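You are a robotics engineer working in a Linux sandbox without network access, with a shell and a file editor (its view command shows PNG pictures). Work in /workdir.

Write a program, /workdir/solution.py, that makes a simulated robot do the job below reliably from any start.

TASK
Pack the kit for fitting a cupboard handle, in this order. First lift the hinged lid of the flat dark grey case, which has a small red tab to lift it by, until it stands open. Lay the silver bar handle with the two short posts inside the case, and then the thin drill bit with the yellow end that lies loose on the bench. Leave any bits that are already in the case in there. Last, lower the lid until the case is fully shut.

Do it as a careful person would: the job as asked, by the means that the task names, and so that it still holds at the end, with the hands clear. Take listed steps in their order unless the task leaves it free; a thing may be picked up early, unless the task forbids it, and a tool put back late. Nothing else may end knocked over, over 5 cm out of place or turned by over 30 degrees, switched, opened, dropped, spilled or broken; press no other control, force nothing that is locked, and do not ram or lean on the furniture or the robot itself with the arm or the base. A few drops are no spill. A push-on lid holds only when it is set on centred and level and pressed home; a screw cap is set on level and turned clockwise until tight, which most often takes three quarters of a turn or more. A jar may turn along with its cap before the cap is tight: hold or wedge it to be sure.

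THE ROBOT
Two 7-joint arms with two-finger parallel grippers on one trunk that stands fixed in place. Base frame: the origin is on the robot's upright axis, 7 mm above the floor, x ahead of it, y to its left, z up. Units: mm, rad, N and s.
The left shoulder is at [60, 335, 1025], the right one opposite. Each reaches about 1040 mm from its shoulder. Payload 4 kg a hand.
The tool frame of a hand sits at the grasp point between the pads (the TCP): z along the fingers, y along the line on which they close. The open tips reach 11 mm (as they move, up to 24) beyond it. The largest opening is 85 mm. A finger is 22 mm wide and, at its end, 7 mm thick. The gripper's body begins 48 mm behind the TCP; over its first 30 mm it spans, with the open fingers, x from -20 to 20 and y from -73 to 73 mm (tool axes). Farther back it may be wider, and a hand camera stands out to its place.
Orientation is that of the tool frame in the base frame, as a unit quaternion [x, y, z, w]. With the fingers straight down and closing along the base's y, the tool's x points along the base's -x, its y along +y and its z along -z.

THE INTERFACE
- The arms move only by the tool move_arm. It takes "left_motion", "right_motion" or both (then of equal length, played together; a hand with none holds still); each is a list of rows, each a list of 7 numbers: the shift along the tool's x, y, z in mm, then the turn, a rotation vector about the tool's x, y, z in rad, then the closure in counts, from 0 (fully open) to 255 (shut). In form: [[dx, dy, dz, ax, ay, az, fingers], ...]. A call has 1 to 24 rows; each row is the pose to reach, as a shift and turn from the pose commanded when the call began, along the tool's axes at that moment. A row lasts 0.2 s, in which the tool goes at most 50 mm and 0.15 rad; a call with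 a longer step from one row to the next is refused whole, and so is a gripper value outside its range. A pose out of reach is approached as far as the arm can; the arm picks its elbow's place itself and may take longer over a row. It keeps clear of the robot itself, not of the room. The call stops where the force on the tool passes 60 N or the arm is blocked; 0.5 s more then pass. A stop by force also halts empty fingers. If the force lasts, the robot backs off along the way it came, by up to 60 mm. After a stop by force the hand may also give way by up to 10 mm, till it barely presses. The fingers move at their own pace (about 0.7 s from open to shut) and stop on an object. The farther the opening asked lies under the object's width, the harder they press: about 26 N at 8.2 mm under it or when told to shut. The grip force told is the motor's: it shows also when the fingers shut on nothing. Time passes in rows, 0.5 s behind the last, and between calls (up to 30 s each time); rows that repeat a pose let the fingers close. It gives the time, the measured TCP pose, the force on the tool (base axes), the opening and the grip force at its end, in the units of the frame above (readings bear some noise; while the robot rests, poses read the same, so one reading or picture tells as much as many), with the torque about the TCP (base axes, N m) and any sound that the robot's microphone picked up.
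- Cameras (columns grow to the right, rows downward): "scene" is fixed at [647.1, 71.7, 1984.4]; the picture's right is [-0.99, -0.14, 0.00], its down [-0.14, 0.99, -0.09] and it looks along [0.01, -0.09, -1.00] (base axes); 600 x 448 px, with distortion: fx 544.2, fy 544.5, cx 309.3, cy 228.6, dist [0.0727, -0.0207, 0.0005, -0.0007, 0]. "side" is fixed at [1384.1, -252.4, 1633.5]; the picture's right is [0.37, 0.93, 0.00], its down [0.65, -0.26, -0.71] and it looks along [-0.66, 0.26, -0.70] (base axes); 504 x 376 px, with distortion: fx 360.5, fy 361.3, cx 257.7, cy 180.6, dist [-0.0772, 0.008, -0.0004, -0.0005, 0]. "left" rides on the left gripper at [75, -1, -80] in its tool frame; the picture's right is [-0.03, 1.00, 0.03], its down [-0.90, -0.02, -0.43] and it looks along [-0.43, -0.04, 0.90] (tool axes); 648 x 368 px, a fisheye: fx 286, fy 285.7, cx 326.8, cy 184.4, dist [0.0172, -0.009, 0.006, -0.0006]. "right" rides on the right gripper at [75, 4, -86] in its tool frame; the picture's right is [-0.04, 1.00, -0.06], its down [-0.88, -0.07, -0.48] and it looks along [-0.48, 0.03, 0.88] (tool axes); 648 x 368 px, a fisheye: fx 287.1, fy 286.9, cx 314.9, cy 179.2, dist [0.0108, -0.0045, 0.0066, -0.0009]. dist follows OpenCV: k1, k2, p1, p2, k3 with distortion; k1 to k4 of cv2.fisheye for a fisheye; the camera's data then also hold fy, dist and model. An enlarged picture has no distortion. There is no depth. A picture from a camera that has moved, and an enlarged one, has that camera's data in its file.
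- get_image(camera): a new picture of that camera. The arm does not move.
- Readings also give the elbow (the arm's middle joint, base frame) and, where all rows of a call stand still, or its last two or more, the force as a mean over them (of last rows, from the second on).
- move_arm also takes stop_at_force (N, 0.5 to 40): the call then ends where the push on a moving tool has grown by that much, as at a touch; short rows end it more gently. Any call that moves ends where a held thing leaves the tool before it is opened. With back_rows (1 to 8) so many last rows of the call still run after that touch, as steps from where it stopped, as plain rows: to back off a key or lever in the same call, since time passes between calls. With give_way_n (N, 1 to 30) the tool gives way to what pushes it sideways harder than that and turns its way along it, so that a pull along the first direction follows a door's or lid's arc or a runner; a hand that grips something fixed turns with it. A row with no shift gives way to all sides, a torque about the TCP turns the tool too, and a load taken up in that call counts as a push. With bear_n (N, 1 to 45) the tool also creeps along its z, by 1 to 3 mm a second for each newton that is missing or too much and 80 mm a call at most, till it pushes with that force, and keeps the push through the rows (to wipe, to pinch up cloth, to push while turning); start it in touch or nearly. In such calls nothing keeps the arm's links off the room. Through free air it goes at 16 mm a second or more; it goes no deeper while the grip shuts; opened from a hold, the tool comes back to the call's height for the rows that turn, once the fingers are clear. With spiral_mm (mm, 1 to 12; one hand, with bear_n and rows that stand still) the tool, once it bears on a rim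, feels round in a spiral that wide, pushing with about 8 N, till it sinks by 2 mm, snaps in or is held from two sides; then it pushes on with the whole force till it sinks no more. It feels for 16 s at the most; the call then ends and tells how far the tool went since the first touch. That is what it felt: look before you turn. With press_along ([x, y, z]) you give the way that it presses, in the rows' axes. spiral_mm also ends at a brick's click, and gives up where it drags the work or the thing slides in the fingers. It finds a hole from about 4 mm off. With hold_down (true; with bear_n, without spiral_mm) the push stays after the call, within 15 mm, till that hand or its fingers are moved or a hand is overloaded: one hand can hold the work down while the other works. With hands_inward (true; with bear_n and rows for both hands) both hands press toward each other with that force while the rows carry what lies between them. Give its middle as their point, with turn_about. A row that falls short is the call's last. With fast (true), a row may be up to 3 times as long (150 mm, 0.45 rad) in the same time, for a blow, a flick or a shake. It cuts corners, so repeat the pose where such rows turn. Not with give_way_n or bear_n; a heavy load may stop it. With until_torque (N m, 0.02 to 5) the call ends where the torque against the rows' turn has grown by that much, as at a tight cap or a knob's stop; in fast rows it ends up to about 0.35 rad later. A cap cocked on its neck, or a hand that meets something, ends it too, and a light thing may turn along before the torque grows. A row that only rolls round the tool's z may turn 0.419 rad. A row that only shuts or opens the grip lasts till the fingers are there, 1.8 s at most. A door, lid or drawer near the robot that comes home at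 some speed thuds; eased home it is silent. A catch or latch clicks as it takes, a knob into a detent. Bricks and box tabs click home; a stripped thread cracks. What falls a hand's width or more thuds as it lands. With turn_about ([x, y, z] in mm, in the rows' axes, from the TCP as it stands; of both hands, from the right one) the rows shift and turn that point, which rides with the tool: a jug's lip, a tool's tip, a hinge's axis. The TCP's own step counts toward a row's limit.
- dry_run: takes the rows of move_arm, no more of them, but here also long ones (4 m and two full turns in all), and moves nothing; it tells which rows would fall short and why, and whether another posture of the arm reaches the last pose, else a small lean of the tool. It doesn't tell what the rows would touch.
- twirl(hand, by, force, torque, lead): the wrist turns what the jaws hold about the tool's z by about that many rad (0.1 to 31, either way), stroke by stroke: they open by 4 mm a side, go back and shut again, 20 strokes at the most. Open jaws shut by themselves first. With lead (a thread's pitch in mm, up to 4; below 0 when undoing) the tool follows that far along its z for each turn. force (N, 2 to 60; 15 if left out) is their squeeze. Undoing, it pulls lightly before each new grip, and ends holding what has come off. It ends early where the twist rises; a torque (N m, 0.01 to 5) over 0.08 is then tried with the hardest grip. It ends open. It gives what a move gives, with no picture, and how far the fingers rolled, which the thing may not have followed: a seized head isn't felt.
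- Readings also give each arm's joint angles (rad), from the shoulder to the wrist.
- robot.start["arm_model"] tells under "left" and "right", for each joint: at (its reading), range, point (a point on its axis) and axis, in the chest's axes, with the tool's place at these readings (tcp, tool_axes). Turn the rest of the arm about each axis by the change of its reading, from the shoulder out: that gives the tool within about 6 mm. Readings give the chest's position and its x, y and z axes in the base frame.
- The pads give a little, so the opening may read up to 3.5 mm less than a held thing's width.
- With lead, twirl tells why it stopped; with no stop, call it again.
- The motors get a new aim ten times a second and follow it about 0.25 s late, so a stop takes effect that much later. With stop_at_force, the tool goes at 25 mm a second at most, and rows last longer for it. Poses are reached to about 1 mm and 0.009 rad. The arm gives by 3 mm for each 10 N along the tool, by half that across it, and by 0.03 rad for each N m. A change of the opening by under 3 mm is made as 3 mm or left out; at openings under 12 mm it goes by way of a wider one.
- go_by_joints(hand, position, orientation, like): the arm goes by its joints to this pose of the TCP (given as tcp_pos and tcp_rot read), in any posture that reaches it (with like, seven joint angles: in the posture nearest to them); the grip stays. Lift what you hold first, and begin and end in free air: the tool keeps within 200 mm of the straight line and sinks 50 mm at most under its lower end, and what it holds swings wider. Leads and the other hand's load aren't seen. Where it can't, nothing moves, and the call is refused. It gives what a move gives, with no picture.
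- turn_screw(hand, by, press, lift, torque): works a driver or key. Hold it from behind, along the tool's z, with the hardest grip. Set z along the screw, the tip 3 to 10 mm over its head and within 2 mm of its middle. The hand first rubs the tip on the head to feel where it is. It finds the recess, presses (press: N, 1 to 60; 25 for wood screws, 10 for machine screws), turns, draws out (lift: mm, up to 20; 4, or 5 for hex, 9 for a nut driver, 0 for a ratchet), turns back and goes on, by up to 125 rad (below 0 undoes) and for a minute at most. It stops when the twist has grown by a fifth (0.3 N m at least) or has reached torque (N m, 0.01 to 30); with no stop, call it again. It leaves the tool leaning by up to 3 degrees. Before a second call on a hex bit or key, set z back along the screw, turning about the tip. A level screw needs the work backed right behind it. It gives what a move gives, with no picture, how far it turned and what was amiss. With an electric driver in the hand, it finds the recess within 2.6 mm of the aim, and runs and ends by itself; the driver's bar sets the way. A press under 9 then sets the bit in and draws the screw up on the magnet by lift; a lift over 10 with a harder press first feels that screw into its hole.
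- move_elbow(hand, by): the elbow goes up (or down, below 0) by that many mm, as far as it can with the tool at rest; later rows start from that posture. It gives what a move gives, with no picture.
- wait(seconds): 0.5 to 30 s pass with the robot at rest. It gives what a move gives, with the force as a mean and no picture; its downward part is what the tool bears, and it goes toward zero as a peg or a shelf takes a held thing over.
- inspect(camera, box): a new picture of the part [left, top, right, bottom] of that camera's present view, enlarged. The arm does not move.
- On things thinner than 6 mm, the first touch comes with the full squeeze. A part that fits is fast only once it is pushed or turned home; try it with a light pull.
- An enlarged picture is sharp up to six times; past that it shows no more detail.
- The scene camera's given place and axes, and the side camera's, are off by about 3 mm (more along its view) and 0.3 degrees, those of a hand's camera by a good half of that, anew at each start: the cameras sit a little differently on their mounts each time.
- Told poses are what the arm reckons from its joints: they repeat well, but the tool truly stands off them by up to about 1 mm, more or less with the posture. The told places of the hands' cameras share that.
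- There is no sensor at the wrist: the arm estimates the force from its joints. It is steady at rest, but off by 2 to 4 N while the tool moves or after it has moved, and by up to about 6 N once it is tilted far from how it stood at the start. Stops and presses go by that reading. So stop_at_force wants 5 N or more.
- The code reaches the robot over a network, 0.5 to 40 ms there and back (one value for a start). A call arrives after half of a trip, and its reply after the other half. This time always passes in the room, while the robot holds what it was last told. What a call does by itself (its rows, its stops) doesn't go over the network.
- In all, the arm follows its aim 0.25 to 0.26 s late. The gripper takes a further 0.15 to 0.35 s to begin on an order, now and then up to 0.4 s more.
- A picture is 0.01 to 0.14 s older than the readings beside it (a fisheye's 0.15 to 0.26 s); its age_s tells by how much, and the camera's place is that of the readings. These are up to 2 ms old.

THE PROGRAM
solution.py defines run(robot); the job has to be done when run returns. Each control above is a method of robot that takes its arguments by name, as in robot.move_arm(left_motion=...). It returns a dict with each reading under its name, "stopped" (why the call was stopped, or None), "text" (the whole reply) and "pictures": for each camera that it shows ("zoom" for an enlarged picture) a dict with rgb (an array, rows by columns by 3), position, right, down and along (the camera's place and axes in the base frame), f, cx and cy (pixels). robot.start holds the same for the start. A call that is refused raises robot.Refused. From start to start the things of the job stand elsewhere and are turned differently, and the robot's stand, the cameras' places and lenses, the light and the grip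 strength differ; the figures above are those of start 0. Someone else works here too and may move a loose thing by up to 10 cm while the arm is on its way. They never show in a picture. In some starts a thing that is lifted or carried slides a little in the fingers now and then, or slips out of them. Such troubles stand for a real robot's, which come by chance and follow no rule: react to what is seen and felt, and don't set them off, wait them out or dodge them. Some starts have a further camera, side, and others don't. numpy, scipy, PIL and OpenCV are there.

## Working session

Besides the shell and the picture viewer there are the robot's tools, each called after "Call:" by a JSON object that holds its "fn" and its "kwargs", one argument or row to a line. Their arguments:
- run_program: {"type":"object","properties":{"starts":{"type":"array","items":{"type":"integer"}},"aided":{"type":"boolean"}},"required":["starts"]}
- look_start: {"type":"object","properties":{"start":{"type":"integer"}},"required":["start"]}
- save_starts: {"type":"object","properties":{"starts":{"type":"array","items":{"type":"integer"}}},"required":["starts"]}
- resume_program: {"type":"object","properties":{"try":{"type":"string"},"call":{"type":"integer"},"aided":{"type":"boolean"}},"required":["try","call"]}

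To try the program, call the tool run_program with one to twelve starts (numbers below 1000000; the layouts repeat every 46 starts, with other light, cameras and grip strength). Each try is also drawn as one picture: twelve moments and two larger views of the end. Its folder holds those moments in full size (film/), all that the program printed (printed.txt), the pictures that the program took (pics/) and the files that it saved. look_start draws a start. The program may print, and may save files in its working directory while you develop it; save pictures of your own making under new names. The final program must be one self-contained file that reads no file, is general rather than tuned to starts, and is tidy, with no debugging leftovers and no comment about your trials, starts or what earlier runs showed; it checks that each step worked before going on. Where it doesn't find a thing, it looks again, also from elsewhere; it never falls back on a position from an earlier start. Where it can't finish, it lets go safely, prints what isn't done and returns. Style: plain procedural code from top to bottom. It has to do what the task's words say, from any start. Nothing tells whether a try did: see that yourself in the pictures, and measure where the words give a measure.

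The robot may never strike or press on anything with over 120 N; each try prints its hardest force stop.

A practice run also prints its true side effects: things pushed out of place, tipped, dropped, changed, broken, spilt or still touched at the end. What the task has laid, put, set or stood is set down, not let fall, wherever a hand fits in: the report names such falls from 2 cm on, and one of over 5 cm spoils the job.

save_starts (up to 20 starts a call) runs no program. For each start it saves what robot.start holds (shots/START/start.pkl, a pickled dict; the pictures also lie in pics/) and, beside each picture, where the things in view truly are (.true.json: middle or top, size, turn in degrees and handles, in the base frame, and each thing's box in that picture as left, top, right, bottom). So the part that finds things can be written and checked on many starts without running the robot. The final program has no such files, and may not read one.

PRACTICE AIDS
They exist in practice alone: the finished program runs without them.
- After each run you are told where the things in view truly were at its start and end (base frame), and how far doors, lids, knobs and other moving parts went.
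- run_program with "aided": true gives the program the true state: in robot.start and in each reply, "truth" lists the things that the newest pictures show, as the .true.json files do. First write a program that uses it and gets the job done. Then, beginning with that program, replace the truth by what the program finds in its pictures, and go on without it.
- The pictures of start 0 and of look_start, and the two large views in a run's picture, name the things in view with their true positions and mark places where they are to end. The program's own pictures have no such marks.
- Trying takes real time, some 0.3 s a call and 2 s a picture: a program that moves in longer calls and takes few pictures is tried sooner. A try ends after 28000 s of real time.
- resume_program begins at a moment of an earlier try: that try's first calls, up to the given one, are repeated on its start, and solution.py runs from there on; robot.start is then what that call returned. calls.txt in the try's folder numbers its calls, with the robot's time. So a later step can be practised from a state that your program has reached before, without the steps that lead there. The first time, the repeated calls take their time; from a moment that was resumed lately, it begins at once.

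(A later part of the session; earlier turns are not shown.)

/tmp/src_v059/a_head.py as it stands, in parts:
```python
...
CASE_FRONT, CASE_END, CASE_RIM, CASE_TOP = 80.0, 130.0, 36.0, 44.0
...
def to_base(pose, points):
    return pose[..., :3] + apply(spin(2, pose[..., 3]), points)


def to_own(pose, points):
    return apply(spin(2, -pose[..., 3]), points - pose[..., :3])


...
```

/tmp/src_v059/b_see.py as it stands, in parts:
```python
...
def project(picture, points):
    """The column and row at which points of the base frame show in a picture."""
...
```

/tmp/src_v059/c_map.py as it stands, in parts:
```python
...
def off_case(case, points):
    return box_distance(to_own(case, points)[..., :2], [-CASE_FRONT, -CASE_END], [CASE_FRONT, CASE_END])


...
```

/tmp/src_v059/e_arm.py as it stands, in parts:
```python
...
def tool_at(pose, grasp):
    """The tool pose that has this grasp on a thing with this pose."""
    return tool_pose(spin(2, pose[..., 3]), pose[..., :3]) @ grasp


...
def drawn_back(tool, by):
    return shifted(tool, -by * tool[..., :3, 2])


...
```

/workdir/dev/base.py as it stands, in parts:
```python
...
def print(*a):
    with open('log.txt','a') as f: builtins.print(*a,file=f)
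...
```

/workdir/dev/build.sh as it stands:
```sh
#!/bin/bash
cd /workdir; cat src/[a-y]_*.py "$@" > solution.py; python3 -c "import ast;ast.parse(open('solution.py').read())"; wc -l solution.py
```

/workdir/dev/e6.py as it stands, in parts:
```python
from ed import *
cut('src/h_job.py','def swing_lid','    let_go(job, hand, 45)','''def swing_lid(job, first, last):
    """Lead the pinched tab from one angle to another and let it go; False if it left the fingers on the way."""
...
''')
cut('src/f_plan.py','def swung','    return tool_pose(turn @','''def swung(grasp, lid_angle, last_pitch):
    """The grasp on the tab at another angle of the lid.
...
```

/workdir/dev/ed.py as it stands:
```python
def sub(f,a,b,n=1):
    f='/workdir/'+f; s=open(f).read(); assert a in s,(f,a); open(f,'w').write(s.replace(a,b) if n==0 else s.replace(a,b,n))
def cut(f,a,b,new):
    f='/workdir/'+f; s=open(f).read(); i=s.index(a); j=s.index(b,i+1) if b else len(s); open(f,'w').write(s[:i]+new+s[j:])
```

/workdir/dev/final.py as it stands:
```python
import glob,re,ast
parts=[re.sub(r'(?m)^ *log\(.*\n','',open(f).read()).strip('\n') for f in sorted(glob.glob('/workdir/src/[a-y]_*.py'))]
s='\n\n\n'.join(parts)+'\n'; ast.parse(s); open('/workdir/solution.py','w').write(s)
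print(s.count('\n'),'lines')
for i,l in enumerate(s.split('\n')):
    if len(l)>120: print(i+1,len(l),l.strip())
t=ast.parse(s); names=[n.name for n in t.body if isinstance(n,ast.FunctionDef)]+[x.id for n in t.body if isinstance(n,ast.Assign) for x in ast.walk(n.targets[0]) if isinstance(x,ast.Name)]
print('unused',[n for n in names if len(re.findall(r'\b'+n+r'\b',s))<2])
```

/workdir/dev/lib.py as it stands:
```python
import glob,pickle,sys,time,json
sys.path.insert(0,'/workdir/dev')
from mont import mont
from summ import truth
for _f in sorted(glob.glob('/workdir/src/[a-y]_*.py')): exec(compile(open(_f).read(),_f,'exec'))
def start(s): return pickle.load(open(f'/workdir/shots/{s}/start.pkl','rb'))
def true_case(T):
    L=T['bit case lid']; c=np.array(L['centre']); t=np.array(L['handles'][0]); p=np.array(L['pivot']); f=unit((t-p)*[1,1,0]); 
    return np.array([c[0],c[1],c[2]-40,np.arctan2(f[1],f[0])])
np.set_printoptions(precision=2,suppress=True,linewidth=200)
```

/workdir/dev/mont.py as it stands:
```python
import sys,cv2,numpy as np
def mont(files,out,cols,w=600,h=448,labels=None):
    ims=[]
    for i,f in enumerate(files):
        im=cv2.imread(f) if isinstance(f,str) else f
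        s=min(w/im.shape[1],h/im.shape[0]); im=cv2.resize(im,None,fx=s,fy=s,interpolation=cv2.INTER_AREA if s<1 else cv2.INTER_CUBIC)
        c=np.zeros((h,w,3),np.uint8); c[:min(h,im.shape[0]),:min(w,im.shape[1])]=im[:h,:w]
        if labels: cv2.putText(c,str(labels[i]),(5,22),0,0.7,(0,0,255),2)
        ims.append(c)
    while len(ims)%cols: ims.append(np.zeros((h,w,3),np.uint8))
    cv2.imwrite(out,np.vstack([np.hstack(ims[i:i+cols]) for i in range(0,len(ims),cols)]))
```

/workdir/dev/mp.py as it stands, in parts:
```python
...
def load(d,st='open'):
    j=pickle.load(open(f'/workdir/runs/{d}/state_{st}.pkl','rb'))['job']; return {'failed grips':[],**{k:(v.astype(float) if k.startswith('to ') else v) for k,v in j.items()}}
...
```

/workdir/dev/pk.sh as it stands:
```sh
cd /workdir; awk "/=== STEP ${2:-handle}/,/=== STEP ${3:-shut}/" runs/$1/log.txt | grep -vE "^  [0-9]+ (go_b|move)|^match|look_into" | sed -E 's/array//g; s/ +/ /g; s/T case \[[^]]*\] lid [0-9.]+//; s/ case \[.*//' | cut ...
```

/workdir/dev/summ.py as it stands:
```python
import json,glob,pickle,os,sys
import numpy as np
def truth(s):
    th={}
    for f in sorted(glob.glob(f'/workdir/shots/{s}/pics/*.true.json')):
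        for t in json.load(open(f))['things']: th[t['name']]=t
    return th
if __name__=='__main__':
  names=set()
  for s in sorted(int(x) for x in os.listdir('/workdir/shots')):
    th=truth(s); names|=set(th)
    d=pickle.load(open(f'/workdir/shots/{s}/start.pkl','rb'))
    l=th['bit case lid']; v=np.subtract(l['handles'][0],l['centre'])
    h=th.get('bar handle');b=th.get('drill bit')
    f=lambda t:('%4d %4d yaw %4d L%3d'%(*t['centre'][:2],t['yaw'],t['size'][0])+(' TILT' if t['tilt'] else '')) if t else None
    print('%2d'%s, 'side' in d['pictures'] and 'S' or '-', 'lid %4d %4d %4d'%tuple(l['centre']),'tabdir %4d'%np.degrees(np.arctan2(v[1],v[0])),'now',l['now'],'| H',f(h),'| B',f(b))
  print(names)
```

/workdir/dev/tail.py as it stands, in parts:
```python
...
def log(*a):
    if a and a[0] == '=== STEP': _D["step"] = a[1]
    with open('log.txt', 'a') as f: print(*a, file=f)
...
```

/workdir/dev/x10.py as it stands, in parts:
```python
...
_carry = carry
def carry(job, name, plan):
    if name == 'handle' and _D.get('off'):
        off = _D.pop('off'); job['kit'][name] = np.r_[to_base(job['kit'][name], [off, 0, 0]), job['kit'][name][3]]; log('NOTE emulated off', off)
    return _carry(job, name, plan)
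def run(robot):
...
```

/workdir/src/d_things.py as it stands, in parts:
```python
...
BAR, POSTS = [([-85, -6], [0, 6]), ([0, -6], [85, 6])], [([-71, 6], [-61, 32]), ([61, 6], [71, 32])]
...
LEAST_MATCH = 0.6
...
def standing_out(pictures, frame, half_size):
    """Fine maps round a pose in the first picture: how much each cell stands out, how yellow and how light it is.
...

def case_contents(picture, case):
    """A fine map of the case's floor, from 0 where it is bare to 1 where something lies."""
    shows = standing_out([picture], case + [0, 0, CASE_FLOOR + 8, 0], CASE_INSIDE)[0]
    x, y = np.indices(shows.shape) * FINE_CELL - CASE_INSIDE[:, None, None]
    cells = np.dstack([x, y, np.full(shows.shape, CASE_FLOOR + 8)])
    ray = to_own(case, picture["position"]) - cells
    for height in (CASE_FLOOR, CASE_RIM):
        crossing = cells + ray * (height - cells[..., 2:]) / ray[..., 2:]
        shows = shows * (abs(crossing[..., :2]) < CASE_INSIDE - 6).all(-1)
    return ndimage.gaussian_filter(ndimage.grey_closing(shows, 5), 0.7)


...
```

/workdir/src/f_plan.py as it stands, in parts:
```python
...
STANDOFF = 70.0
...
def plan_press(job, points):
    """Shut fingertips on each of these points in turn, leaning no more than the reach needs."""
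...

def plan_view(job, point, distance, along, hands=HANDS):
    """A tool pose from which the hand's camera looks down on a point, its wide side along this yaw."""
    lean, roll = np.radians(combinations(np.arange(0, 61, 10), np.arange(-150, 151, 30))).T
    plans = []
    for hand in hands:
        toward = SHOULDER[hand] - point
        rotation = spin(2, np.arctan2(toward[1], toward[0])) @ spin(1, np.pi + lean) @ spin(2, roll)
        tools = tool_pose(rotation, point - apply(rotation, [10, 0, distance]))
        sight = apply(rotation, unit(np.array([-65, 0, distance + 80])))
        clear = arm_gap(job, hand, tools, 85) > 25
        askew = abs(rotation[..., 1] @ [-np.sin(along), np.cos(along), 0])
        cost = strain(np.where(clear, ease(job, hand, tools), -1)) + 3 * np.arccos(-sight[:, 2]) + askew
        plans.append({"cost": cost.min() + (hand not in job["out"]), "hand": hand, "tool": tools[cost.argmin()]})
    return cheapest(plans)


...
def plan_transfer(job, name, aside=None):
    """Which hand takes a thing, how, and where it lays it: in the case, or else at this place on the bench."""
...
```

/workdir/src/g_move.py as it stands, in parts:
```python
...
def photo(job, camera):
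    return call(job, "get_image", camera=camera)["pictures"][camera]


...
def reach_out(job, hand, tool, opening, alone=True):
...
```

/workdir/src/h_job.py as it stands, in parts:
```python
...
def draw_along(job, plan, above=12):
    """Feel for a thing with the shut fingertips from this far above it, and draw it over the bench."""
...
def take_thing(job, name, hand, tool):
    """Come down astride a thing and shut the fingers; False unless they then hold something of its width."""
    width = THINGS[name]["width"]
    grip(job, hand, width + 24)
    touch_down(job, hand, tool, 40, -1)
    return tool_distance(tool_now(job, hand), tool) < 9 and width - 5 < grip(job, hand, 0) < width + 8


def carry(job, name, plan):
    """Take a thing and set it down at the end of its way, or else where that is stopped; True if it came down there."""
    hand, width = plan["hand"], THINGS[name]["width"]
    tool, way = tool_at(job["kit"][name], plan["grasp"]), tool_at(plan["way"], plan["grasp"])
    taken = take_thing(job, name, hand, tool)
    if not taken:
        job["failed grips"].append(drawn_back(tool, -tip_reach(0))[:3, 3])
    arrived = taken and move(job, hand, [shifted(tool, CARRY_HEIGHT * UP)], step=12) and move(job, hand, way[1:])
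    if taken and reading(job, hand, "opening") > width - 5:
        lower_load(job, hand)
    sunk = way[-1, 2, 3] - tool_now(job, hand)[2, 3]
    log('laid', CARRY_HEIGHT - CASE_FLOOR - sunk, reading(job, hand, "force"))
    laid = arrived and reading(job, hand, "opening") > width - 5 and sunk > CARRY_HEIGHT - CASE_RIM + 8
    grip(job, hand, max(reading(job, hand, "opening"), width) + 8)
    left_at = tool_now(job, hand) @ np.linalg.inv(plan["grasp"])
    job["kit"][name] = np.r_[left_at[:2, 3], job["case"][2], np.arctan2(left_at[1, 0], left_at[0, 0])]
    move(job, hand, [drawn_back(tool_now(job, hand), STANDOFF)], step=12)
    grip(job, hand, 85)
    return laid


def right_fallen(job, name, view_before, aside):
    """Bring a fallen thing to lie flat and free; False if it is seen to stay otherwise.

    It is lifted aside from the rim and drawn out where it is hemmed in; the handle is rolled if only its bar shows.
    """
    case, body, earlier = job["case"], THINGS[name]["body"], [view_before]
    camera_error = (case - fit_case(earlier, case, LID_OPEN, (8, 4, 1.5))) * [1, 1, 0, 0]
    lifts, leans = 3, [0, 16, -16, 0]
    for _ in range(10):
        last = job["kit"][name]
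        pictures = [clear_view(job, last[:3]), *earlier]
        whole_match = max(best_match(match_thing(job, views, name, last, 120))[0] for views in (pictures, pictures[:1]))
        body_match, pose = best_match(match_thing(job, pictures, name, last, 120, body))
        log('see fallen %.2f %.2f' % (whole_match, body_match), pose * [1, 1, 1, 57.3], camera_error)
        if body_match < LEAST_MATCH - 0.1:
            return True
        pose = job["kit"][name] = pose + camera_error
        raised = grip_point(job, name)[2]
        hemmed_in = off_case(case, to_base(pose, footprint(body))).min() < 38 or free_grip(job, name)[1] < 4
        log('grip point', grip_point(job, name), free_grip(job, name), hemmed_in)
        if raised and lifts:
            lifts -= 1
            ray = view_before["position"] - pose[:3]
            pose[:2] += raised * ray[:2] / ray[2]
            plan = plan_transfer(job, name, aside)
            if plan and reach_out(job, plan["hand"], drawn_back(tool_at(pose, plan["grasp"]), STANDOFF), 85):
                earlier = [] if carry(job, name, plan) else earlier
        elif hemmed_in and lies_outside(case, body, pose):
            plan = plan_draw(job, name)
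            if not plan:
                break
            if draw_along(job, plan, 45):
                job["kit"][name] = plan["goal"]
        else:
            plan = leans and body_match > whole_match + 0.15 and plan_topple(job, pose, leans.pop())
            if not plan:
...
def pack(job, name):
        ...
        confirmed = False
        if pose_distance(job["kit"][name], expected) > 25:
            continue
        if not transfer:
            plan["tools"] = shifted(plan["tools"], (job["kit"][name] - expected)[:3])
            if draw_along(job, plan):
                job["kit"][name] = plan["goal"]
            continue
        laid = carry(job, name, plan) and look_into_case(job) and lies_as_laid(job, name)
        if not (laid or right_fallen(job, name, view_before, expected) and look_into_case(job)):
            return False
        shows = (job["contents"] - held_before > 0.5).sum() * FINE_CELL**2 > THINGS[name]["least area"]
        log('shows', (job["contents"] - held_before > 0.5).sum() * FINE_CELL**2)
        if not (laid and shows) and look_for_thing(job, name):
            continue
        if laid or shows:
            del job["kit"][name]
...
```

Call:
{"fn": "run_program", "kwargs": {
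  "starts": [1013,1019,1020,1022,1025,1028,1029,1031,1036,1026,1080,1016],
  "aided": true
}}

```text
start 1013: the program ran to its end; ended at 241 s after 120 calls; force stops 0; side effects: none; picture: runs/070_start1013/film.png
truly, at the start (base frame, mm): bit case lid middle [698.0, 96.0, 885.0], turned to -0.0 degrees (shut 0.0, open 100.0); bar handle middle [558.0, -177.0, 851.0], turned -12.0 degrees; bit case top [696.0, 96.0, 849.0], turned 89.0 degrees; drill bit middle [512.0, -236.0, 853.0], turned -179.0 degrees
truly, at the end (base frame, mm): bit case lid middle [698.0, 96.0, 885.0], turned to -0.0 degrees (shut 0.0, open 100.0); bar handle middle [562.0, -172.0, 851.0], turned -16.0 degrees; bit case top [696.0, 96.0, 849.0], turned 89.0 degrees; drill bit middle [512.0, -236.0, 853.0], turned -179.0 degrees; bit case middle [696.0, 96.0, 863.0], turned 89.0 degrees
truly, parts that move: bit case lid turns from 0 (shut) to 100 (open) degrees: -0 at the start, -0 to -0 on the way, -0 at the end

start 1019: the program ran to its end; ended at 190 s after 118 calls; force stops 0; side effects: none; picture: runs/070_start1019/film.png
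truly, at the start (base frame, mm): bit case lid middle [577.0, 354.0, 891.0], turned to -0.0 degrees (shut 0.0, open 100.0); bar handle middle [709.0, -214.0, 857.0], turned 4.0 degrees; bit case top [578.0, 353.0, 855.0], turned -154.0 degrees; drill bit middle [515.0, 71.0, 859.0], turned 118.0 degrees
truly, at the end (base frame, mm): bit case lid middle [577.0, 354.0, 891.0], turned to -0.0 degrees (shut 0.0, open 100.0); bar handle middle [711.0, -204.0, 857.0], turned -7.0 degrees; bit case top [578.0, 353.0, 855.0], turned -154.0 degrees; drill bit middle [515.0, 71.0, 859.0], turned 118.0 degrees; bit case middle [578.0, 353.0, 869.0], turned -154.0 degrees
truly, parts that move: bit case lid turns from 0 (shut) to 100 (open) degrees: -0 at the start, -0 to -0 on the way, -0 at the end

start 1020: the program ran to its end; ended at 256 s after 126 calls; force stops 0; side effects: none; picture: runs/070_start1020/film.png
truly, at the start (base frame, mm): bit case lid middle [658.0, 216.0, 885.0], turned to -0.0 degrees (shut 0.0, open 100.0); bar handle middle [666.0, 13.0, 852.0], turned 4.0 degrees; bit case top [657.0, 215.0, 849.0], turned 133.0 degrees; drill bit middle [559.0, -80.0, 853.0], turned 177.0 degrees
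truly, at the end (base frame, mm): bit case lid middle [658.0, 216.0, 885.0], turned to -0.0 degrees (shut 0.0, open 100.0); bar handle middle [668.0, 21.0, 852.0], turned 0.0 degrees; bit case top [657.0, 215.0, 849.0], turned 133.0 degrees; drill bit middle [559.0, -80.0, 853.0], turned 177.0 degrees; bit case middle [657.0, 215.0, 863.0], turned 133.0 degrees
truly, parts that move: bit case lid turns from 0 (shut) to 100 (open) degrees: -0 at the start, -0 to -0 on the way, -0 at the end

start 1022: the program ran to its end; ended at 182 s after 114 calls; force stops 0; side effects: none; picture: runs/070_start1022/film.png
truly, at the start (base frame, mm): bit case lid middle [716.0, 255.0, 887.0], turned to -0.0 degrees (shut 0.0, open 100.0); bar handle middle [697.0, -77.0, 853.0], turned -141.0 degrees; bit case top [718.0, 255.0, 851.0], turned -106.0 degrees; drill bit middle [561.0, -93.0, 855.0], turned -143.0 degrees
truly, at the end (base frame, mm): bit case lid middle [716.0, 255.0, 887.0], turned to -0.0 degrees (shut 0.0, open 100.0); bar handle middle [698.0, -77.0, 853.0], turned -138.0 degrees; bit case top [718.0, 255.0, 851.0], turned -106.0 degrees; drill bit middle [561.0, -93.0, 855.0], turned -143.0 degrees; bit case middle [718.0, 255.0, 865.0], turned -106.0 degrees
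truly, parts that move: bit case lid turns from 0 (shut) to 100 (open) degrees: -0 at the start, -0 to -0 on the way, -0 at the end

start 1025: the program ran to its end; ended at 219 s after 117 calls; force stops 0; side effects: none; picture: runs/070_start1025/film.png
truly, at the start (base frame, mm): bit case lid middle [856.0, -9.0, 892.0], turned to -0.0 degrees (shut 0.0, open 100.0); bar handle middle [653.0, -238.0, 858.0], turned 163.0 degrees; bit case top [857.0, -9.0, 856.0], turned -98.0 degrees; drill bit middle [559.0, -64.0, 860.0], turned -72.0 degrees
truly, at the end (base frame, mm): bit case lid middle [856.0, -9.0, 892.0], turned to -0.0 degrees (shut 0.0, open 100.0); bar handle middle [656.0, -230.0, 858.0], turned 166.0 degrees; bit case top [857.0, -9.0, 856.0], turned -98.0 degrees; drill bit middle [559.0, -64.0, 860.0], turned -72.0 degrees; bit case middle [857.0, -9.0, 870.0], turned -98.0 degrees
truly, parts that move: bit case lid turns from 0 (shut) to 100 (open) degrees: -0 at the start, -0 to -0 on the way, -0 at the end

start 1028: the program ran to its end; ended at 253 s after 123 calls; force stops 0; side effects: none; picture: runs/070_start1028/film.png
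truly, at the start (base frame, mm): bit case lid middle [770.0, 127.0, 895.0], turned to -0.0 degrees (shut 0.0, open 100.0); bar handle middle [499.0, -175.0, 861.0], turned -42.0 degrees; bit case top [770.0, 128.0, 859.0], turned -23.0 degrees; drill bit middle [505.0, -33.0, 863.0], turned -12.0 degrees
truly, at the end (base frame, mm): bit case lid middle [770.0, 127.0, 895.0], turned to -0.0 degrees (shut 0.0, open 100.0); bar handle middle [501.0, -170.0, 861.0], turned -37.0 degrees; bit case top [770.0, 128.0, 859.0], turned -23.0 degrees; drill bit middle [505.0, -33.0, 863.0], turned -12.0 degrees; bit case middle [770.0, 128.0, 873.0], turned -23.0 degrees; screw box middle [13.0, 635.0, 1242.0], turned -2.0 degrees
truly, parts that move: bit case lid turns from 0 (shut) to 100 (open) degrees: -0 at the start, -0 to -0 on the way, -0 at the end

start 1029: the program ran to its end; ended at 208 s after 111 calls; force stops 0; side effects: none; picture: runs/070_start1029/film.png
truly, at the start (base frame, mm): bit case lid middle [619.0, 82.0, 881.0], turned to -0.0 degrees (shut 0.0, open 100.0); bar handle middle [700.0, -238.0, 847.0], turned 36.0 degrees; bit case top [620.0, 84.0, 845.0], turned -14.0 degrees; drill bit middle [526.0, -178.0, 849.0], turned 82.0 degrees; bit case middle [620.0, 84.0, 859.0], turned -14.0 degrees
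truly, at the end (base frame, mm): bit case lid middle [619.0, 82.0, 881.0], turned to -0.0 degrees (shut 0.0, open 100.0); bar handle middle [700.0, -238.0, 847.0], turned 41.0 degrees; bit case top [620.0, 84.0, 845.0], turned -14.0 degrees; drill bit middle [526.0, -178.0, 849.0], turned 82.0 degrees; bit case middle [620.0, 84.0, 859.0], turned -14.0 degrees
truly, parts that move: bit case lid turns from 0 (shut) to 100 (open) degrees: -0 at the start, -0 to -0 on the way, -0 at the end

start 1031: the program ran to its end; ended at 236 s after 116 calls; force stops 0; side effects: none; picture: runs/070_start1031/film.png
truly, at the start (base frame, mm): bit case lid middle [780.0, 217.0, 891.0], turned to -0.0 degrees (shut 0.0, open 100.0); bar handle middle [743.0, -132.0, 858.0], turned 44.0 degrees; bit case top [781.0, 218.0, 856.0], turned -79.0 degrees; drill bit middle [516.0, -89.0, 860.0], turned -95.0 degrees
truly, at the end (base frame, mm): bit case lid middle [780.0, 217.0, 891.0], turned to -0.0 degrees (shut 0.0, open 100.0); bar handle middle [744.0, -134.0, 858.0], turned 42.0 degrees; bit case top [781.0, 218.0, 856.0], turned -79.0 degrees; drill bit middle [516.0, -89.0, 860.0], turned -95.0 degrees; bit case middle [781.0, 218.0, 870.0], turned -79.0 degrees
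truly, parts that move: bit case lid turns from 0 (shut) to 100 (open) degrees: -0 at the start, -0 to -0 on the way, -0 at the end

start 1036: the program ran to its end; ended at 182 s after 116 calls; force stops 0; side effects: none; picture: runs/070_start1036/film.png
truly, at the start (base frame, mm): bit case lid middle [663.0, -699.0, 890.0], turned to -0.0 degrees (shut 0.0, open 100.0); bar handle middle [505.0, -930.0, 856.0], turned -36.0 degrees; bit case top [664.0, -699.0, 854.0], turned -110.0 degrees; drill bit middle [350.0, -758.0, 858.0], turned 178.0 degrees; sealant cartridge middle [466.0, 291.0, 907.0], turned -49.0 degrees
truly, at the end (base frame, mm): bit case lid middle [663.0, -699.0, 890.0], turned to -0.0 degrees (shut 0.0, open 100.0); bar handle middle [508.0, -928.0, 856.0], turned -36.0 degrees; bit case top [664.0, -699.0, 854.0], turned -110.0 degrees; drill bit middle [350.0, -758.0, 858.0], turned 178.0 degrees; bit case middle [664.0, -699.0, 868.0], turned -110.0 degrees; rubber mallet middle [781.0, -940.0, 877.0], turned -17.0 degrees; sealant cartridge middle [466.0, 291.0, 907.0], turned -49.0 degrees; sealant cartridge middle [391.0, 378.0, 907.0], turned -52.0 degrees
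truly, parts that move: bit case lid turns from 0 (shut) to 100 (open) degrees: -0 at the start, -0 to -0 on the way, -0 at the end

start 1026: the program ran to its end; ended at 49 s after 19 calls; force stops 0; side effects: none; picture: runs/070_start1026/film.png
truly, at the start (base frame, mm): bit case lid middle [875.0, 324.0, 890.0], turned to -0.0 degrees (shut 0.0, open 100.0); bar handle middle [910.0, -60.0, 856.0], turned 146.0 degrees; bit case top [875.0, 325.0, 854.0], turned -9.0 degrees; drill bit middle [656.0, 90.0, 858.0], turned -165.0 degrees
truly, at the end (base frame, mm): bit case lid middle [875.0, 324.0, 890.0], turned to -0.0 degrees (shut 0.0, open 100.0); bar handle middle [839.0, -27.0, 856.0], turned 146.0 degrees; bit case top [875.0, 325.0, 854.0], turned -9.0 degrees; drill bit middle [656.0, 90.0, 858.0], turned -165.0 degrees; bit case middle [875.0, 325.0, 868.0], turned -9.0 degrees; rubber mallet middle [1159.0, 75.0, 877.0], turned -5.0 degrees
truly, parts that move: bit case lid turns from 0 (shut) to 100 (open) degrees: -0 at the start, -0 to -0 on the way, -0 at the end

start 1080: the program ran to its end; ended at 217 s after 114 calls; force stops 0; side effects: none; picture: runs/070_start1080/film.png
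truly, at the start (base frame, mm): bit case lid middle [779.0, 170.0, 894.0], turned to -0.0 degrees (shut 0.0, open 100.0); bar handle middle [791.0, -134.0, 860.0], turned -15.0 degrees; bit case top [780.0, 170.0, 858.0], turned -84.0 degrees; drill bit middle [611.0, -174.0, 862.0], turned 106.0 degrees
truly, at the end (base frame, mm): bit case lid middle [779.0, 170.0, 894.0], turned to -0.0 degrees (shut 0.0, open 100.0); bar handle middle [797.0, -115.0, 860.0], turned -13.0 degrees; bit case top [780.0, 170.0, 858.0], turned -84.0 degrees; drill bit middle [611.0, -174.0, 862.0], turned 106.0 degrees; bit case middle [780.0, 170.0, 872.0], turned -84.0 degrees
truly, parts that move: bit case lid turns from 0 (shut) to 100 (open) degrees: -0 at the start, -0 to -0 on the way, -0 at the end

start 1016: the program ran to its end; ended at 243 s after 125 calls; force stops 0; side effects: none; picture: runs/070_start1016/film.png
truly, at the start (base frame, mm): bit case lid middle [747.0, 216.0, 882.0], turned to -0.0 degrees (shut 0.0, open 100.0); bar handle middle [744.0, -12.0, 848.0], turned 174.0 degrees; bit case top [747.0, 218.0, 846.0], turned 3.0 degrees; drill bit middle [569.0, -30.0, 850.0], turned 78.0 degrees
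truly, at the end (base frame, mm): bit case lid middle [747.0, 216.0, 882.0], turned to -0.0 degrees (shut 0.0, open 100.0); bar handle middle [751.0, -1.0, 848.0], turned 179.0 degrees; bit case top [747.0, 218.0, 846.0], turned 3.0 degrees; drill bit middle [569.0, -30.0, 850.0], turned 78.0 degrees; bit case middle [747.0, 218.0, 860.0], turned 3.0 degrees
truly, parts that move: bit case lid turns from 0 (shut) to 100 (open) degrees: -0 at the start, -0 to -0 on the way, -0 at the end
```

```bash
cd /workdir; python3 - <<'E'
import sys; sys.path.insert(0,'dev')
from lib import *
G=[(f[-14:-10],g) for f in sorted(glob.glob('runs/070_*/grips.pkl')) for g in pickle.load(open(f,'rb'))]
print(len(G),sum(g['ok'] for _,g in G))
ims=[];lab=[]
for i in (0,11,23,34,45,56,62,77,89):
    s,g=G[i]; p=g['picture']; im=p['rgb'][...,::-1].copy()
    for u in project(p,to_base(g['pose']+[0,0,6,0],np.array([[x,y,0] for x,y in [(-85,0),(85,0),(66,20),(-66,20)]]))): cv2.circle(im,tuple(u.astype(int)),3,(0,0,255),-1)
    ims.append(im[:,100:550]); lab.append('%s e%d t%d'%(s,g['error'],g['told']))
mont(ims,'dev/m0.png',3,450,368,lab)
E
```

```text
110 102
```

View /workdir/dev/m0.png

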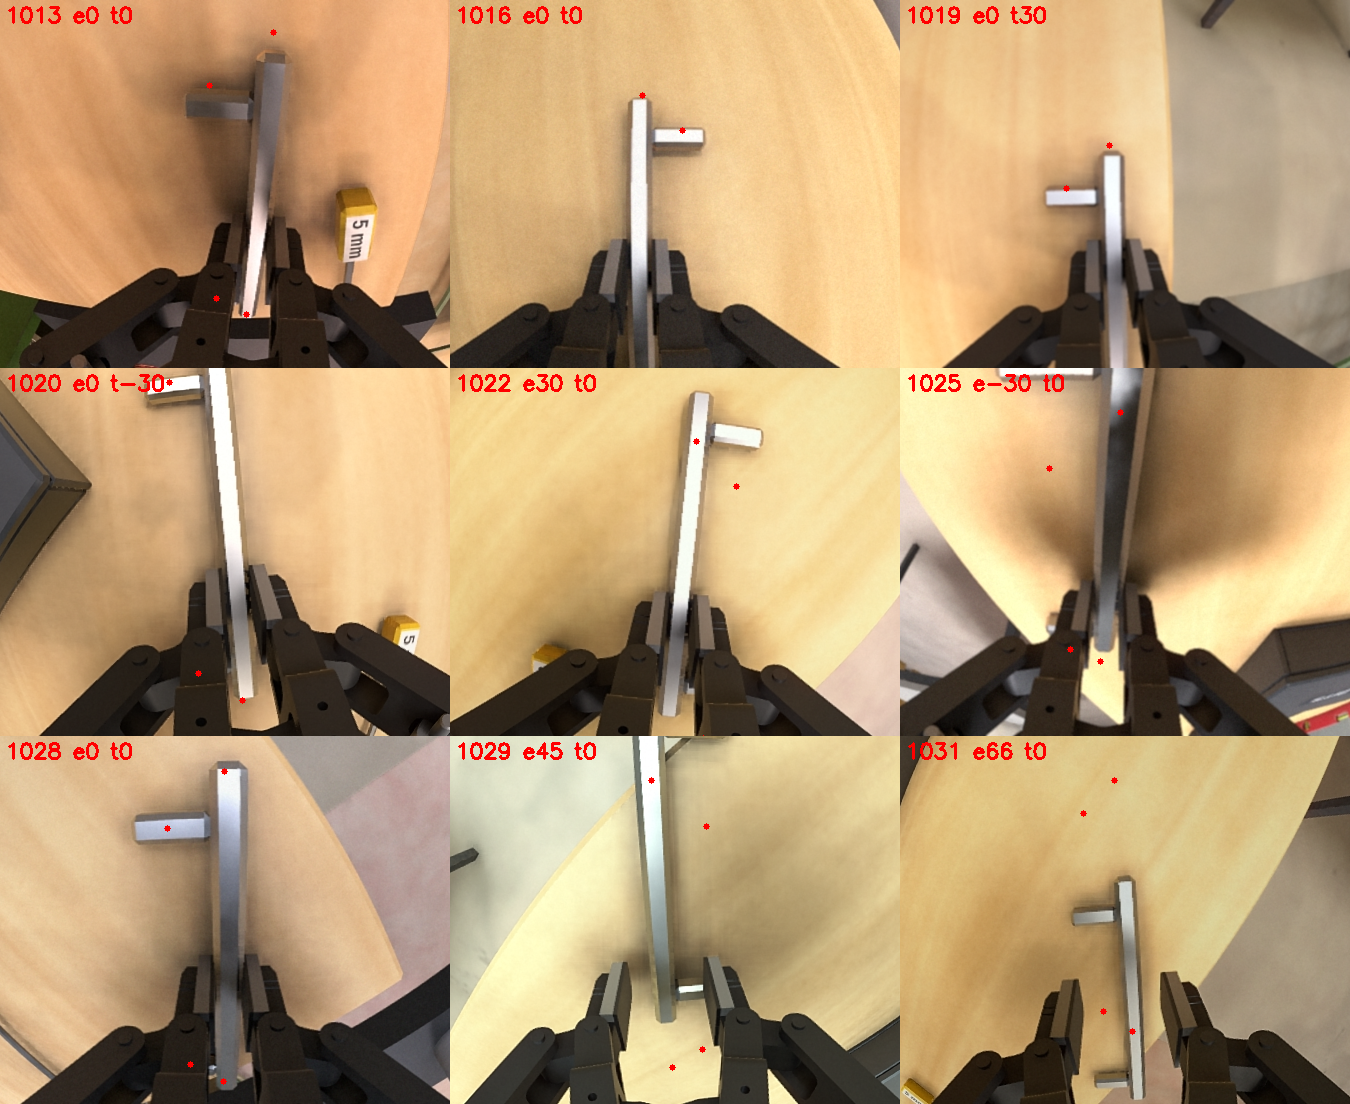

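```bash
cd /workdir; python3 - <<'E'
import sys; sys.path.insert(0,'dev')
from lib import *
G=[(f[-14:-10],g) for f in sorted(glob.glob('runs/070_*/grips.pkl')) for g in pickle.load(open(f,'rb'))]
R={}
for s,g in G:
    if not g['ok']: continue
    p,pose=g['picture'],g['pose']
    posts=to_base(pose,np.c_[np.mean(POSTS,1),[6,6]]); rows=project(p,posts)[:,1]
    sh=standing_out([p],np.r_[posts[rows.argmin()],pose[3]],(40,40))[0]
    R.setdefault((abs(g['error']),abs(g['told'])),[]).append('%.2f%s'%(sh[15:26,17:24].mean(1).max(),'*' if rows.min()<10 else ''))
for k in sorted(R): print(k,*sorted(R[k]))
E
```

```text
(0, 0) 0.98 0.98 0.99 0.99 0.99 0.99 0.99 0.99 0.99 0.99 0.99 0.99 0.99 1.00 1.00 1.00 1.00 1.00 1.00 1.00 1.00 1.00 1.00 1.00 1.00 1.00 1.00 1.00 1.00 1.00 1.00 1.00 1.00
(0, 30) 0.79 0.99 0.99 0.99 0.99 0.99 0.99 0.99 1.00 1.00 1.00 1.00 1.00 1.00 1.00 1.00 1.00 1.00 1.00 1.00 1.00 1.00*
(30, 0) 0.01 0.01 0.02 0.02 0.03 0.06 0.07 0.07 0.07 0.07 0.08 0.09 0.09 0.15 0.17 0.18 0.21 0.24 0.25 0.30 0.39 0.48
(45, 0) 0.01 0.01 0.01 0.02 0.02 0.03 0.03 0.03 0.04 0.04 0.04 0.04 0.05 0.05 0.07 0.09 0.10 0.11 0.16 0.22
(np.int64(66), 0) 0.02 0.03 0.04 0.05 0.15
```

```bash
cd /workdir; python3 - <<'E'
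import re,glob,numpy as np
good=[];bad=[]
for f in sorted(glob.glob('runs/0[4-6]*/log.txt')):
    L=open(f).read().split('STEP bit')[0]
    for m in re.finditer(r" H \[([^\]]*)\].*\nsee fallen (\S+) (\S+) \[([^\]]*)\]",L):
        t=np.array(m.group(1).split(),float); p=np.array(m.group(4).split(),float); b=float(m.group(3))
        (good if np.linalg.norm((t-p)[:2])<35 and abs((t[3]-p[3]+90)%180-90)<12 else bad).append(b)
print(len(good),sorted(good)[:14]); print(len(bad),sorted(bad)[-14:])
E
dev/pk.sh 069_start1032 handle bit | grep -E "fallen|grip point|^carry" | cut -c1-70
```

```text
111 [0.36, 0.44, 0.47, 0.47, 0.48, 0.57, 0.61, 0.62, 0.63, 0.63, 0.65, 0.65, 0.65, 0.66]
10 [-0.49, -0.06, 0.05, 0.47, 0.61, 0.63, 0.84, 0.85, 0.86, 0.86]
carry ['handle'] -> False
see fallen 0.90 0.87 [ 625.1 -142.1 850.7 16.7] [ 1.8 -3.5 0. 0. ]
grip point [0. 0. 0.] (np.float64(0.0), np.float64(58.219185426220534)
carry ['handle'] -> False
see fallen 0.90 0.47 [580.6 -91.4 850.7 23.2] [-1.1 -0.7 0. 0. ]
carry ['handle'] -> False
see fallen 0.90 0.47 [579.7 -88. 850.7 22.9] [ 0.3 -1.7 0. 0. ]
carry ['handle'] -> True
```

```bash
cd /workdir/dev; python3 - <<'E'
from ed import *
sub('src/d_things.py','''def case_contents(picture, case):''','''def post_in_place(picture, pose):
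    """False if the gripped handle's post on the camera's side should be in view, yet doesn't show at its place."""
    posts = to_base(pose, np.c_[np.mean(POSTS, 1), [6, 6]])
    rows = project(picture, posts)[:, 1]
    shows = standing_out([picture], np.r_[posts[rows.argmin()], pose[3]], (40, 40))[0]
    return rows.min() < 10 or shows[15:-15, 17:-17].mean(1).max() > 0.6


def case_contents(picture, case):''')
sub('src/f_plan.py','''def plan_view(job,''','''def plan_draw_in(job, pose):
    """Fingertips that draw a thing, which leans on the rim from inside, along its own length into the case."""
    to_middle = to_own(pose, job["case"][:3])[0]
    return plan_press(job, to_base(pose, np.linspace([0, 0, CASE_RIM], [0.8 * to_middle, 0, CASE_RIM - 10], 6)))


def plan_view(job,''')
sub('src/h_job.py','''def carry(job, name, plan):''','''def carry(job, name, plan, check_post=False):''')
sub('src/h_job.py','''    taken = take_thing(job, name, hand, tool)
''','''    taken = take_thing(job, name, hand, tool) and (not check_post or post_in_place(photo(job, hand), job["kit"][name]))
''')
sub('src/h_job.py','''        laid = carry(job, name, plan) and look''','''        check_post = name == "handle" and len(job["failed grips"]) < 2
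        laid = carry(job, name, plan, check_post) and look''')
sub('src/h_job.py','''        if body_match < LEAST_MATCH - 0.1:
''','''        if body_match < max(LEAST_MATCH - 0.2, whole_match - 0.3):
''')
sub('src/h_job.py','''    It is lifted aside from the rim and drawn out where it is hemmed in; the handle is rolled if only its bar shows.
''','''    It is lifted or drawn off the rim and drawn out where it is hemmed in; the handle is rolled if only its bar shows.
''')
sub('src/h_job.py','''    lifts, leans = 3, [0, 16, -16, 0]
''','''    off_rim, leans = ["lift", "draw", "draw", "lift"], [0, 16, -16, 0]
''')
cut('src/h_job.py','''        if raised and lifts:''','''        elif hemmed_in and''','''        if raised and off_rim:
            ray = view_before["position"] - pose[:3]
            pose[:2] += raised * ray[:2] / ray[2]
            plan = off_rim.pop() == "draw" and off_case(case, pose[:3]) < -15 and plan_draw_in(job, pose)
            if plan:
                draw_along(job, plan, 25)
                continue
            plan = plan_transfer(job, name, aside)
            if plan and reach_out(job, plan["hand"], drawn_back(tool_at(pose, plan["grasp"]), STANDOFF), 85):
                earlier = [] if carry(job, name, plan) else earlier
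''')
sub('dev/x10.py','''def carry(job, name, plan):''','''def carry(job, name, plan, chk=False):''')
sub('dev/x10.py','''log('NOTE emulated off', off)
    return _carry(job, name, plan)''','''log('NOTE emulated off', off); chk = False
    return _carry(job, name, plan, chk)''')
E
cd ..; dev/build.sh dev/tail.py dev/x10.py
```

```text
1844 solution.py
```

Call:
{"fn": "run_program", "kwargs": {
  "starts": [1013,1029,1031,1019,1021,1023],
  "aided": true
}}

```text
start 1013: the program ran to its end; ended at 423 s after 189 calls; force stops 0; side effects: none; picture: runs/071_start1013/film.png
truly, at the start (base frame, mm): bit case lid middle [698.0, 96.0, 885.0], turned to -0.0 degrees (shut 0.0, open 100.0); bar handle middle [558.0, -177.0, 851.0], turned -12.0 degrees; bit case top [696.0, 96.0, 849.0], turned 89.0 degrees; drill bit middle [512.0, -236.0, 853.0], turned -179.0 degrees
truly, at the end (base frame, mm): bit case lid middle [698.0, 97.0, 885.0], turned to -0.0 degrees (shut 0.0, open 100.0); bar handle middle [750.0, 52.0, 855.0], turned 86.0 degrees; bit case top [697.0, 97.0, 849.0], turned 89.0 degrees; drill bit middle [697.0, 187.0, 860.0], turned 155.0 degrees
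truly, parts that move: bit case lid turns from 0 (shut) to 100 (open) degrees: -0 at the start, -0 to 98.6 on the way, -0 at the end
The handle and the bit are in the case, and the lid is shut.

start 1029: the program ran to its end; ended at 431 s after 190 calls; force stops 0; side effects: none; picture: runs/071_start1029/film.png
truly, at the start (base frame, mm): bit case lid middle [619.0, 82.0, 881.0], turned to -0.0 degrees (shut 0.0, open 100.0); bar handle middle [700.0, -238.0, 847.0], turned 36.0 degrees; bit case top [620.0, 84.0, 845.0], turned -14.0 degrees; drill bit middle [526.0, -178.0, 849.0], turned 82.0 degrees; bit case middle [620.0, 84.0, 859.0], turned -14.0 degrees
truly, at the end (base frame, mm): bit case lid middle [617.0, 80.0, 881.0], turned to -0.0 degrees (shut 0.0, open 100.0); bar handle middle [574.0, 47.0, 851.0], turned -14.0 degrees; bit case top [617.0, 82.0, 845.0], turned -14.0 degrees; drill bit middle [701.0, 59.0, 853.0], turned 61.0 degrees
truly, parts that move: bit case lid turns from 0 (shut) to 100 (open) degrees: -0 at the start, -0 to 97.5 on the way, -0 at the end
The handle and the bit are in the case, and the lid is shut.

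start 1031: the program ran to its end; ended at 402 s after 176 calls; force stops 0; side effects: none; picture: runs/071_start1031/film.png
truly, at the start (base frame, mm): bit case lid middle [780.0, 217.0, 891.0], turned to -0.0 degrees (shut 0.0, open 100.0); bar handle middle [743.0, -132.0, 858.0], turned 44.0 degrees; bit case top [781.0, 218.0, 856.0], turned -79.0 degrees; drill bit middle [516.0, -89.0, 860.0], turned -95.0 degrees
truly, at the end (base frame, mm): bit case lid middle [782.0, 218.0, 891.0], turned to -0.0 degrees (shut 0.0, open 100.0); bar handle middle [751.0, 202.0, 862.0], turned 101.0 degrees; bit case top [784.0, 219.0, 856.0], turned -79.0 degrees; drill bit middle [762.0, 308.0, 864.0], turned 11.0 degrees
truly, parts that move: bit case lid turns from 0 (shut) to 100 (open) degrees: -0 at the start, -0 to 100 on the way, -0 at the end
The handle and the bit are in the case, and the lid is shut.

start 1019: the program ran to its end; ended at 323 s after 144 calls; force stops 0; side effects: none; picture: runs/071_start1019/film.png
truly, at the start (base frame, mm): bit case lid middle [577.0, 354.0, 891.0], turned to -0.0 degrees (shut 0.0, open 100.0); bar handle middle [709.0, -214.0, 857.0], turned 4.0 degrees; bit case top [578.0, 353.0, 855.0], turned -154.0 degrees; drill bit middle [515.0, 71.0, 859.0], turned 118.0 degrees
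truly, at the end (base frame, mm): bit case lid middle [581.0, 354.0, 891.0], turned to -0.0 degrees (shut 0.0, open 100.0); bar handle middle [561.0, 386.0, 865.0], turned -151.0 degrees; bit case top [581.0, 353.0, 855.0], turned -153.0 degrees; drill bit middle [534.0, 324.0, 863.0], turned 27.0 degrees; bit case middle [581.0, 353.0, 869.0], turned -153.0 degrees; drill bit middle [563.0, 364.0, 862.0], turned -153.0 degrees; drill bit middle [595.0, 301.0, 863.0], turned -153.0 degrees; drill bit middle [597.0, 342.0, 863.0], turned -153.0 degrees
truly, parts that move: bit case lid turns from 0 (shut) to 100 (open) degrees: -0 at the start, -0 to 100 on the way, -0 at the end
The handle and the bit are in the case, and the lid is shut.

start 1021: the program ran to its end; ended at 373 s after 166 calls; force stops 0; side effects: none; picture: runs/071_start1021/film.png
truly, at the start (base frame, mm): bit case lid middle [589.0, 168.0, 897.0], turned to -0.0 degrees (shut 0.0, open 100.0); bar handle middle [847.0, -148.0, 863.0], turned -99.0 degrees; bit case top [588.0, 167.0, 861.0], turned 114.0 degrees; drill bit middle [555.0, -81.0, 865.0], turned -16.0 degrees; bit case middle [588.0, 167.0, 875.0], turned 114.0 degrees
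truly, at the end (base frame, mm): bit case lid middle [590.0, 167.0, 897.0], turned to -0.0 degrees (shut 0.0, open 100.0); bar handle middle [630.0, 173.0, 867.0], turned 114.0 degrees; bit case top [589.0, 167.0, 861.0], turned 114.0 degrees; drill bit middle [552.0, 214.0, 873.0], turned -114.0 degrees; drill bit middle [538.0, 155.0, 869.0], turned 114.0 degrees; screw box middle [-34.0, 606.0, 1245.0], turned 1.0 degrees; bit case middle [589.0, 167.0, 875.0], turned 114.0 degrees
truly, parts that move: bit case lid turns from 0 (shut) to 100 (open) degrees: -0 at the start, -0 to 100 on the way, -0 at the end
The handle and the bit are in the case, and the lid is shut.

start 1023: the program ran to its end; ended at 425 s after 187 calls; force stops 0; side effects: none; picture: runs/071_start1023/film.png
truly, at the start (base frame, mm): bit case lid middle [900.0, 217.0, 890.0], turned to -0.0 degrees (shut 0.0, open 100.0); bar handle middle [877.0, -73.0, 856.0], turned -46.0 degrees; bit case top [901.0, 217.0, 854.0], turned -87.0 degrees; drill bit middle [722.0, -110.0, 858.0], turned -99.0 degrees
truly, at the end (base frame, mm): bit case lid middle [899.0, 220.0, 890.0], turned to -0.0 degrees (shut 0.0, open 100.0); bar handle middle [860.0, 228.0, 860.0], turned -86.0 degrees; bit case top [900.0, 220.0, 854.0], turned -87.0 degrees; drill bit middle [908.0, 167.0, 862.0], turned 93.0 degrees
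truly, parts that move: bit case lid turns from 0 (shut) to 100 (open) degrees: -0 at the start, -0 to 100 on the way, -0 at the end
The handle and the bit are in the case, and the lid is shut.
```

```bash
cd /workdir; for d in runs/071_*; do echo ${d#*start} $(awk '/STEP handle/,/STEP shut/' $d/log.txt | grep -hE "NOTE|^carry|^draw_al" | sed -E "s/NOTE emulated//; s/ case.*//; s/draw_along.*/D/; s/carry \['(.)[a-z]*'\] -> (.).*/\1\2/"); done; grep -lE "leant|hardest|other arm" runs/0{68,69,71}_*/log.txt; sed -i 's/; chk = False//' dev/x10.py; dev/build.sh dev/tail.py dev/x10.py
```

```text
1013 off 66 hF hF D D bT
1019 off -78 hT bT
1021 D off -78 hF hT bT
1023 D off -66 hF hT hT bT
1029 off 55 hT hF D hF hF bT
1031 off -55 hT hF hT bT
1844 solution.py
```

Call:
{"fn": "run_program", "kwargs": {
  "starts": [1013,1029,1031,1021],
  "aided": true
}}

```text
start 1013: the program ran to its end; ended at 368 s after 160 calls; force stops 0; side effects: none; picture: runs/072_start1013/film.png
truly, at the start (base frame, mm): bit case lid middle [698.0, 96.0, 885.0], turned to -0.0 degrees (shut 0.0, open 100.0); bar handle middle [558.0, -177.0, 851.0], turned -12.0 degrees; bit case top [696.0, 96.0, 849.0], turned 89.0 degrees; drill bit middle [512.0, -236.0, 853.0], turned -179.0 degrees
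truly, at the end (base frame, mm): bit case lid middle [699.0, 97.0, 885.0], turned to -0.0 degrees (shut 0.0, open 100.0); bar handle middle [735.0, 89.0, 855.0], turned 89.0 degrees; bit case top [697.0, 97.0, 849.0], turned 89.0 degrees; drill bit middle [693.0, 147.0, 862.0], turned -113.0 degrees; screw box middle [31.0, 606.0, 1233.0], turned -1.0 degrees; sealant cartridge middle [17.0, 559.0, 903.0], turned 2.0 degrees
truly, parts that move: bit case lid turns from 0 (shut) to 100 (open) degrees: -0 at the start, -0 to 97.2 on the way, -0 at the end
The handle and the bit are in the case, and the lid is shut.

start 1029: the program ran to its end; ended at 336 s after 151 calls; force stops 0; side effects: none; picture: runs/072_start1029/film.png
truly, at the start (base frame, mm): bit case lid middle [619.0, 82.0, 881.0], turned to -0.0 degrees (shut 0.0, open 100.0); bar handle middle [700.0, -238.0, 847.0], turned 36.0 degrees; bit case top [620.0, 84.0, 845.0], turned -14.0 degrees; drill bit middle [526.0, -178.0, 849.0], turned 82.0 degrees; bit case middle [620.0, 84.0, 859.0], turned -14.0 degrees
truly, at the end (base frame, mm): bit case lid middle [616.0, 82.0, 881.0], turned to -0.0 degrees (shut 0.0, open 100.0); bar handle middle [606.0, 48.0, 855.0], turned -14.0 degrees; bit case top [617.0, 83.0, 845.0], turned -14.0 degrees; drill bit middle [669.0, 74.0, 853.0], turned 166.0 degrees
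truly, parts that move: bit case lid turns from 0 (shut) to 100 (open) degrees: -0 at the start, -0 to 98.4 on the way, -0 at the end
The handle and the bit are in the case, and the lid is shut.

start 1031: the program ran to its end; ended at 352 s after 160 calls; force stops 0; side effects: none; picture: runs/072_start1031/film.png
truly, at the start (base frame, mm): bit case lid middle [780.0, 217.0, 891.0], turned to -0.0 degrees (shut 0.0, open 100.0); bar handle middle [743.0, -132.0, 858.0], turned 44.0 degrees; bit case top [781.0, 218.0, 856.0], turned -79.0 degrees; drill bit middle [516.0, -89.0, 860.0], turned -95.0 degrees
truly, at the end (base frame, mm): bit case lid middle [782.0, 220.0, 891.0], turned to -0.0 degrees (shut 0.0, open 100.0); bar handle middle [747.0, 221.0, 866.0], turned -79.0 degrees; bit case top [783.0, 220.0, 856.0], turned -79.0 degrees; drill bit middle [797.0, 171.0, 864.0], turned 101.0 degrees
truly, parts that move: bit case lid turns from 0 (shut) to 100 (open) degrees: -0 at the start, -0 to 99.8 on the way, -0 at the end
The handle and the bit are in the case, and the lid is shut.

start 1021: the program ran to its end; ended at 389 s after 172 calls; force stops 0; side effects: none; picture: runs/072_start1021/film.png
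truly, at the start (base frame, mm): bit case lid middle [589.0, 168.0, 897.0], turned to -0.0 degrees (shut 0.0, open 100.0); bar handle middle [847.0, -148.0, 863.0], turned -99.0 degrees; bit case top [588.0, 167.0, 861.0], turned 114.0 degrees; drill bit middle [555.0, -81.0, 865.0], turned -16.0 degrees; bit case middle [588.0, 167.0, 875.0], turned 114.0 degrees
truly, at the end (base frame, mm): bit case lid middle [591.0, 167.0, 897.0], turned to -0.0 degrees (shut 0.0, open 100.0); bar handle middle [629.0, 174.0, 867.0], turned 113.0 degrees; bit case top [589.0, 167.0, 861.0], turned 114.0 degrees; drill bit middle [557.0, 210.0, 873.0], turned -96.0 degrees; drill bit middle [536.0, 155.0, 869.0], turned 114.0 degrees; screw box middle [-34.0, 606.0, 1245.0], turned 1.0 degrees; bit case middle [589.0, 167.0, 875.0], turned 114.0 degrees
truly, parts that move: bit case lid turns from 0 (shut) to 100 (open) degrees: -0 at the start, -0 to 99.3 on the way, -0 at the end
The handle and the bit are in the case, and the lid is shut.
```

```bash
cd /workdir; for d in runs/072_*; do echo ${d#*start} $(awk '/STEP handle/,/STEP shut/' $d/log.txt | grep -hE "NOTE|^carry|^draw_al" | sed -E "s/NOTE emulated//; s/ case.*//; s/draw_along.*/D/; s/carry \['(.)[a-z]*'\] -> (.).*/\1\2/"); done; python3 dev/final.py; grep -n "log(\|open(\|pickle\|truth" solution.py | grep -v np.log; cp solution.py /tmp/solution_v073.py; rm -rf /tmp/src_v073; cp -r src /tmp/src_v073
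```

```text
1013 off 66 hF hT bT
1021 D off -78 hF hT bT
1029 off 55 hF hT bT
1031 off -55 hF hT bT
1734 lines
unused []
```

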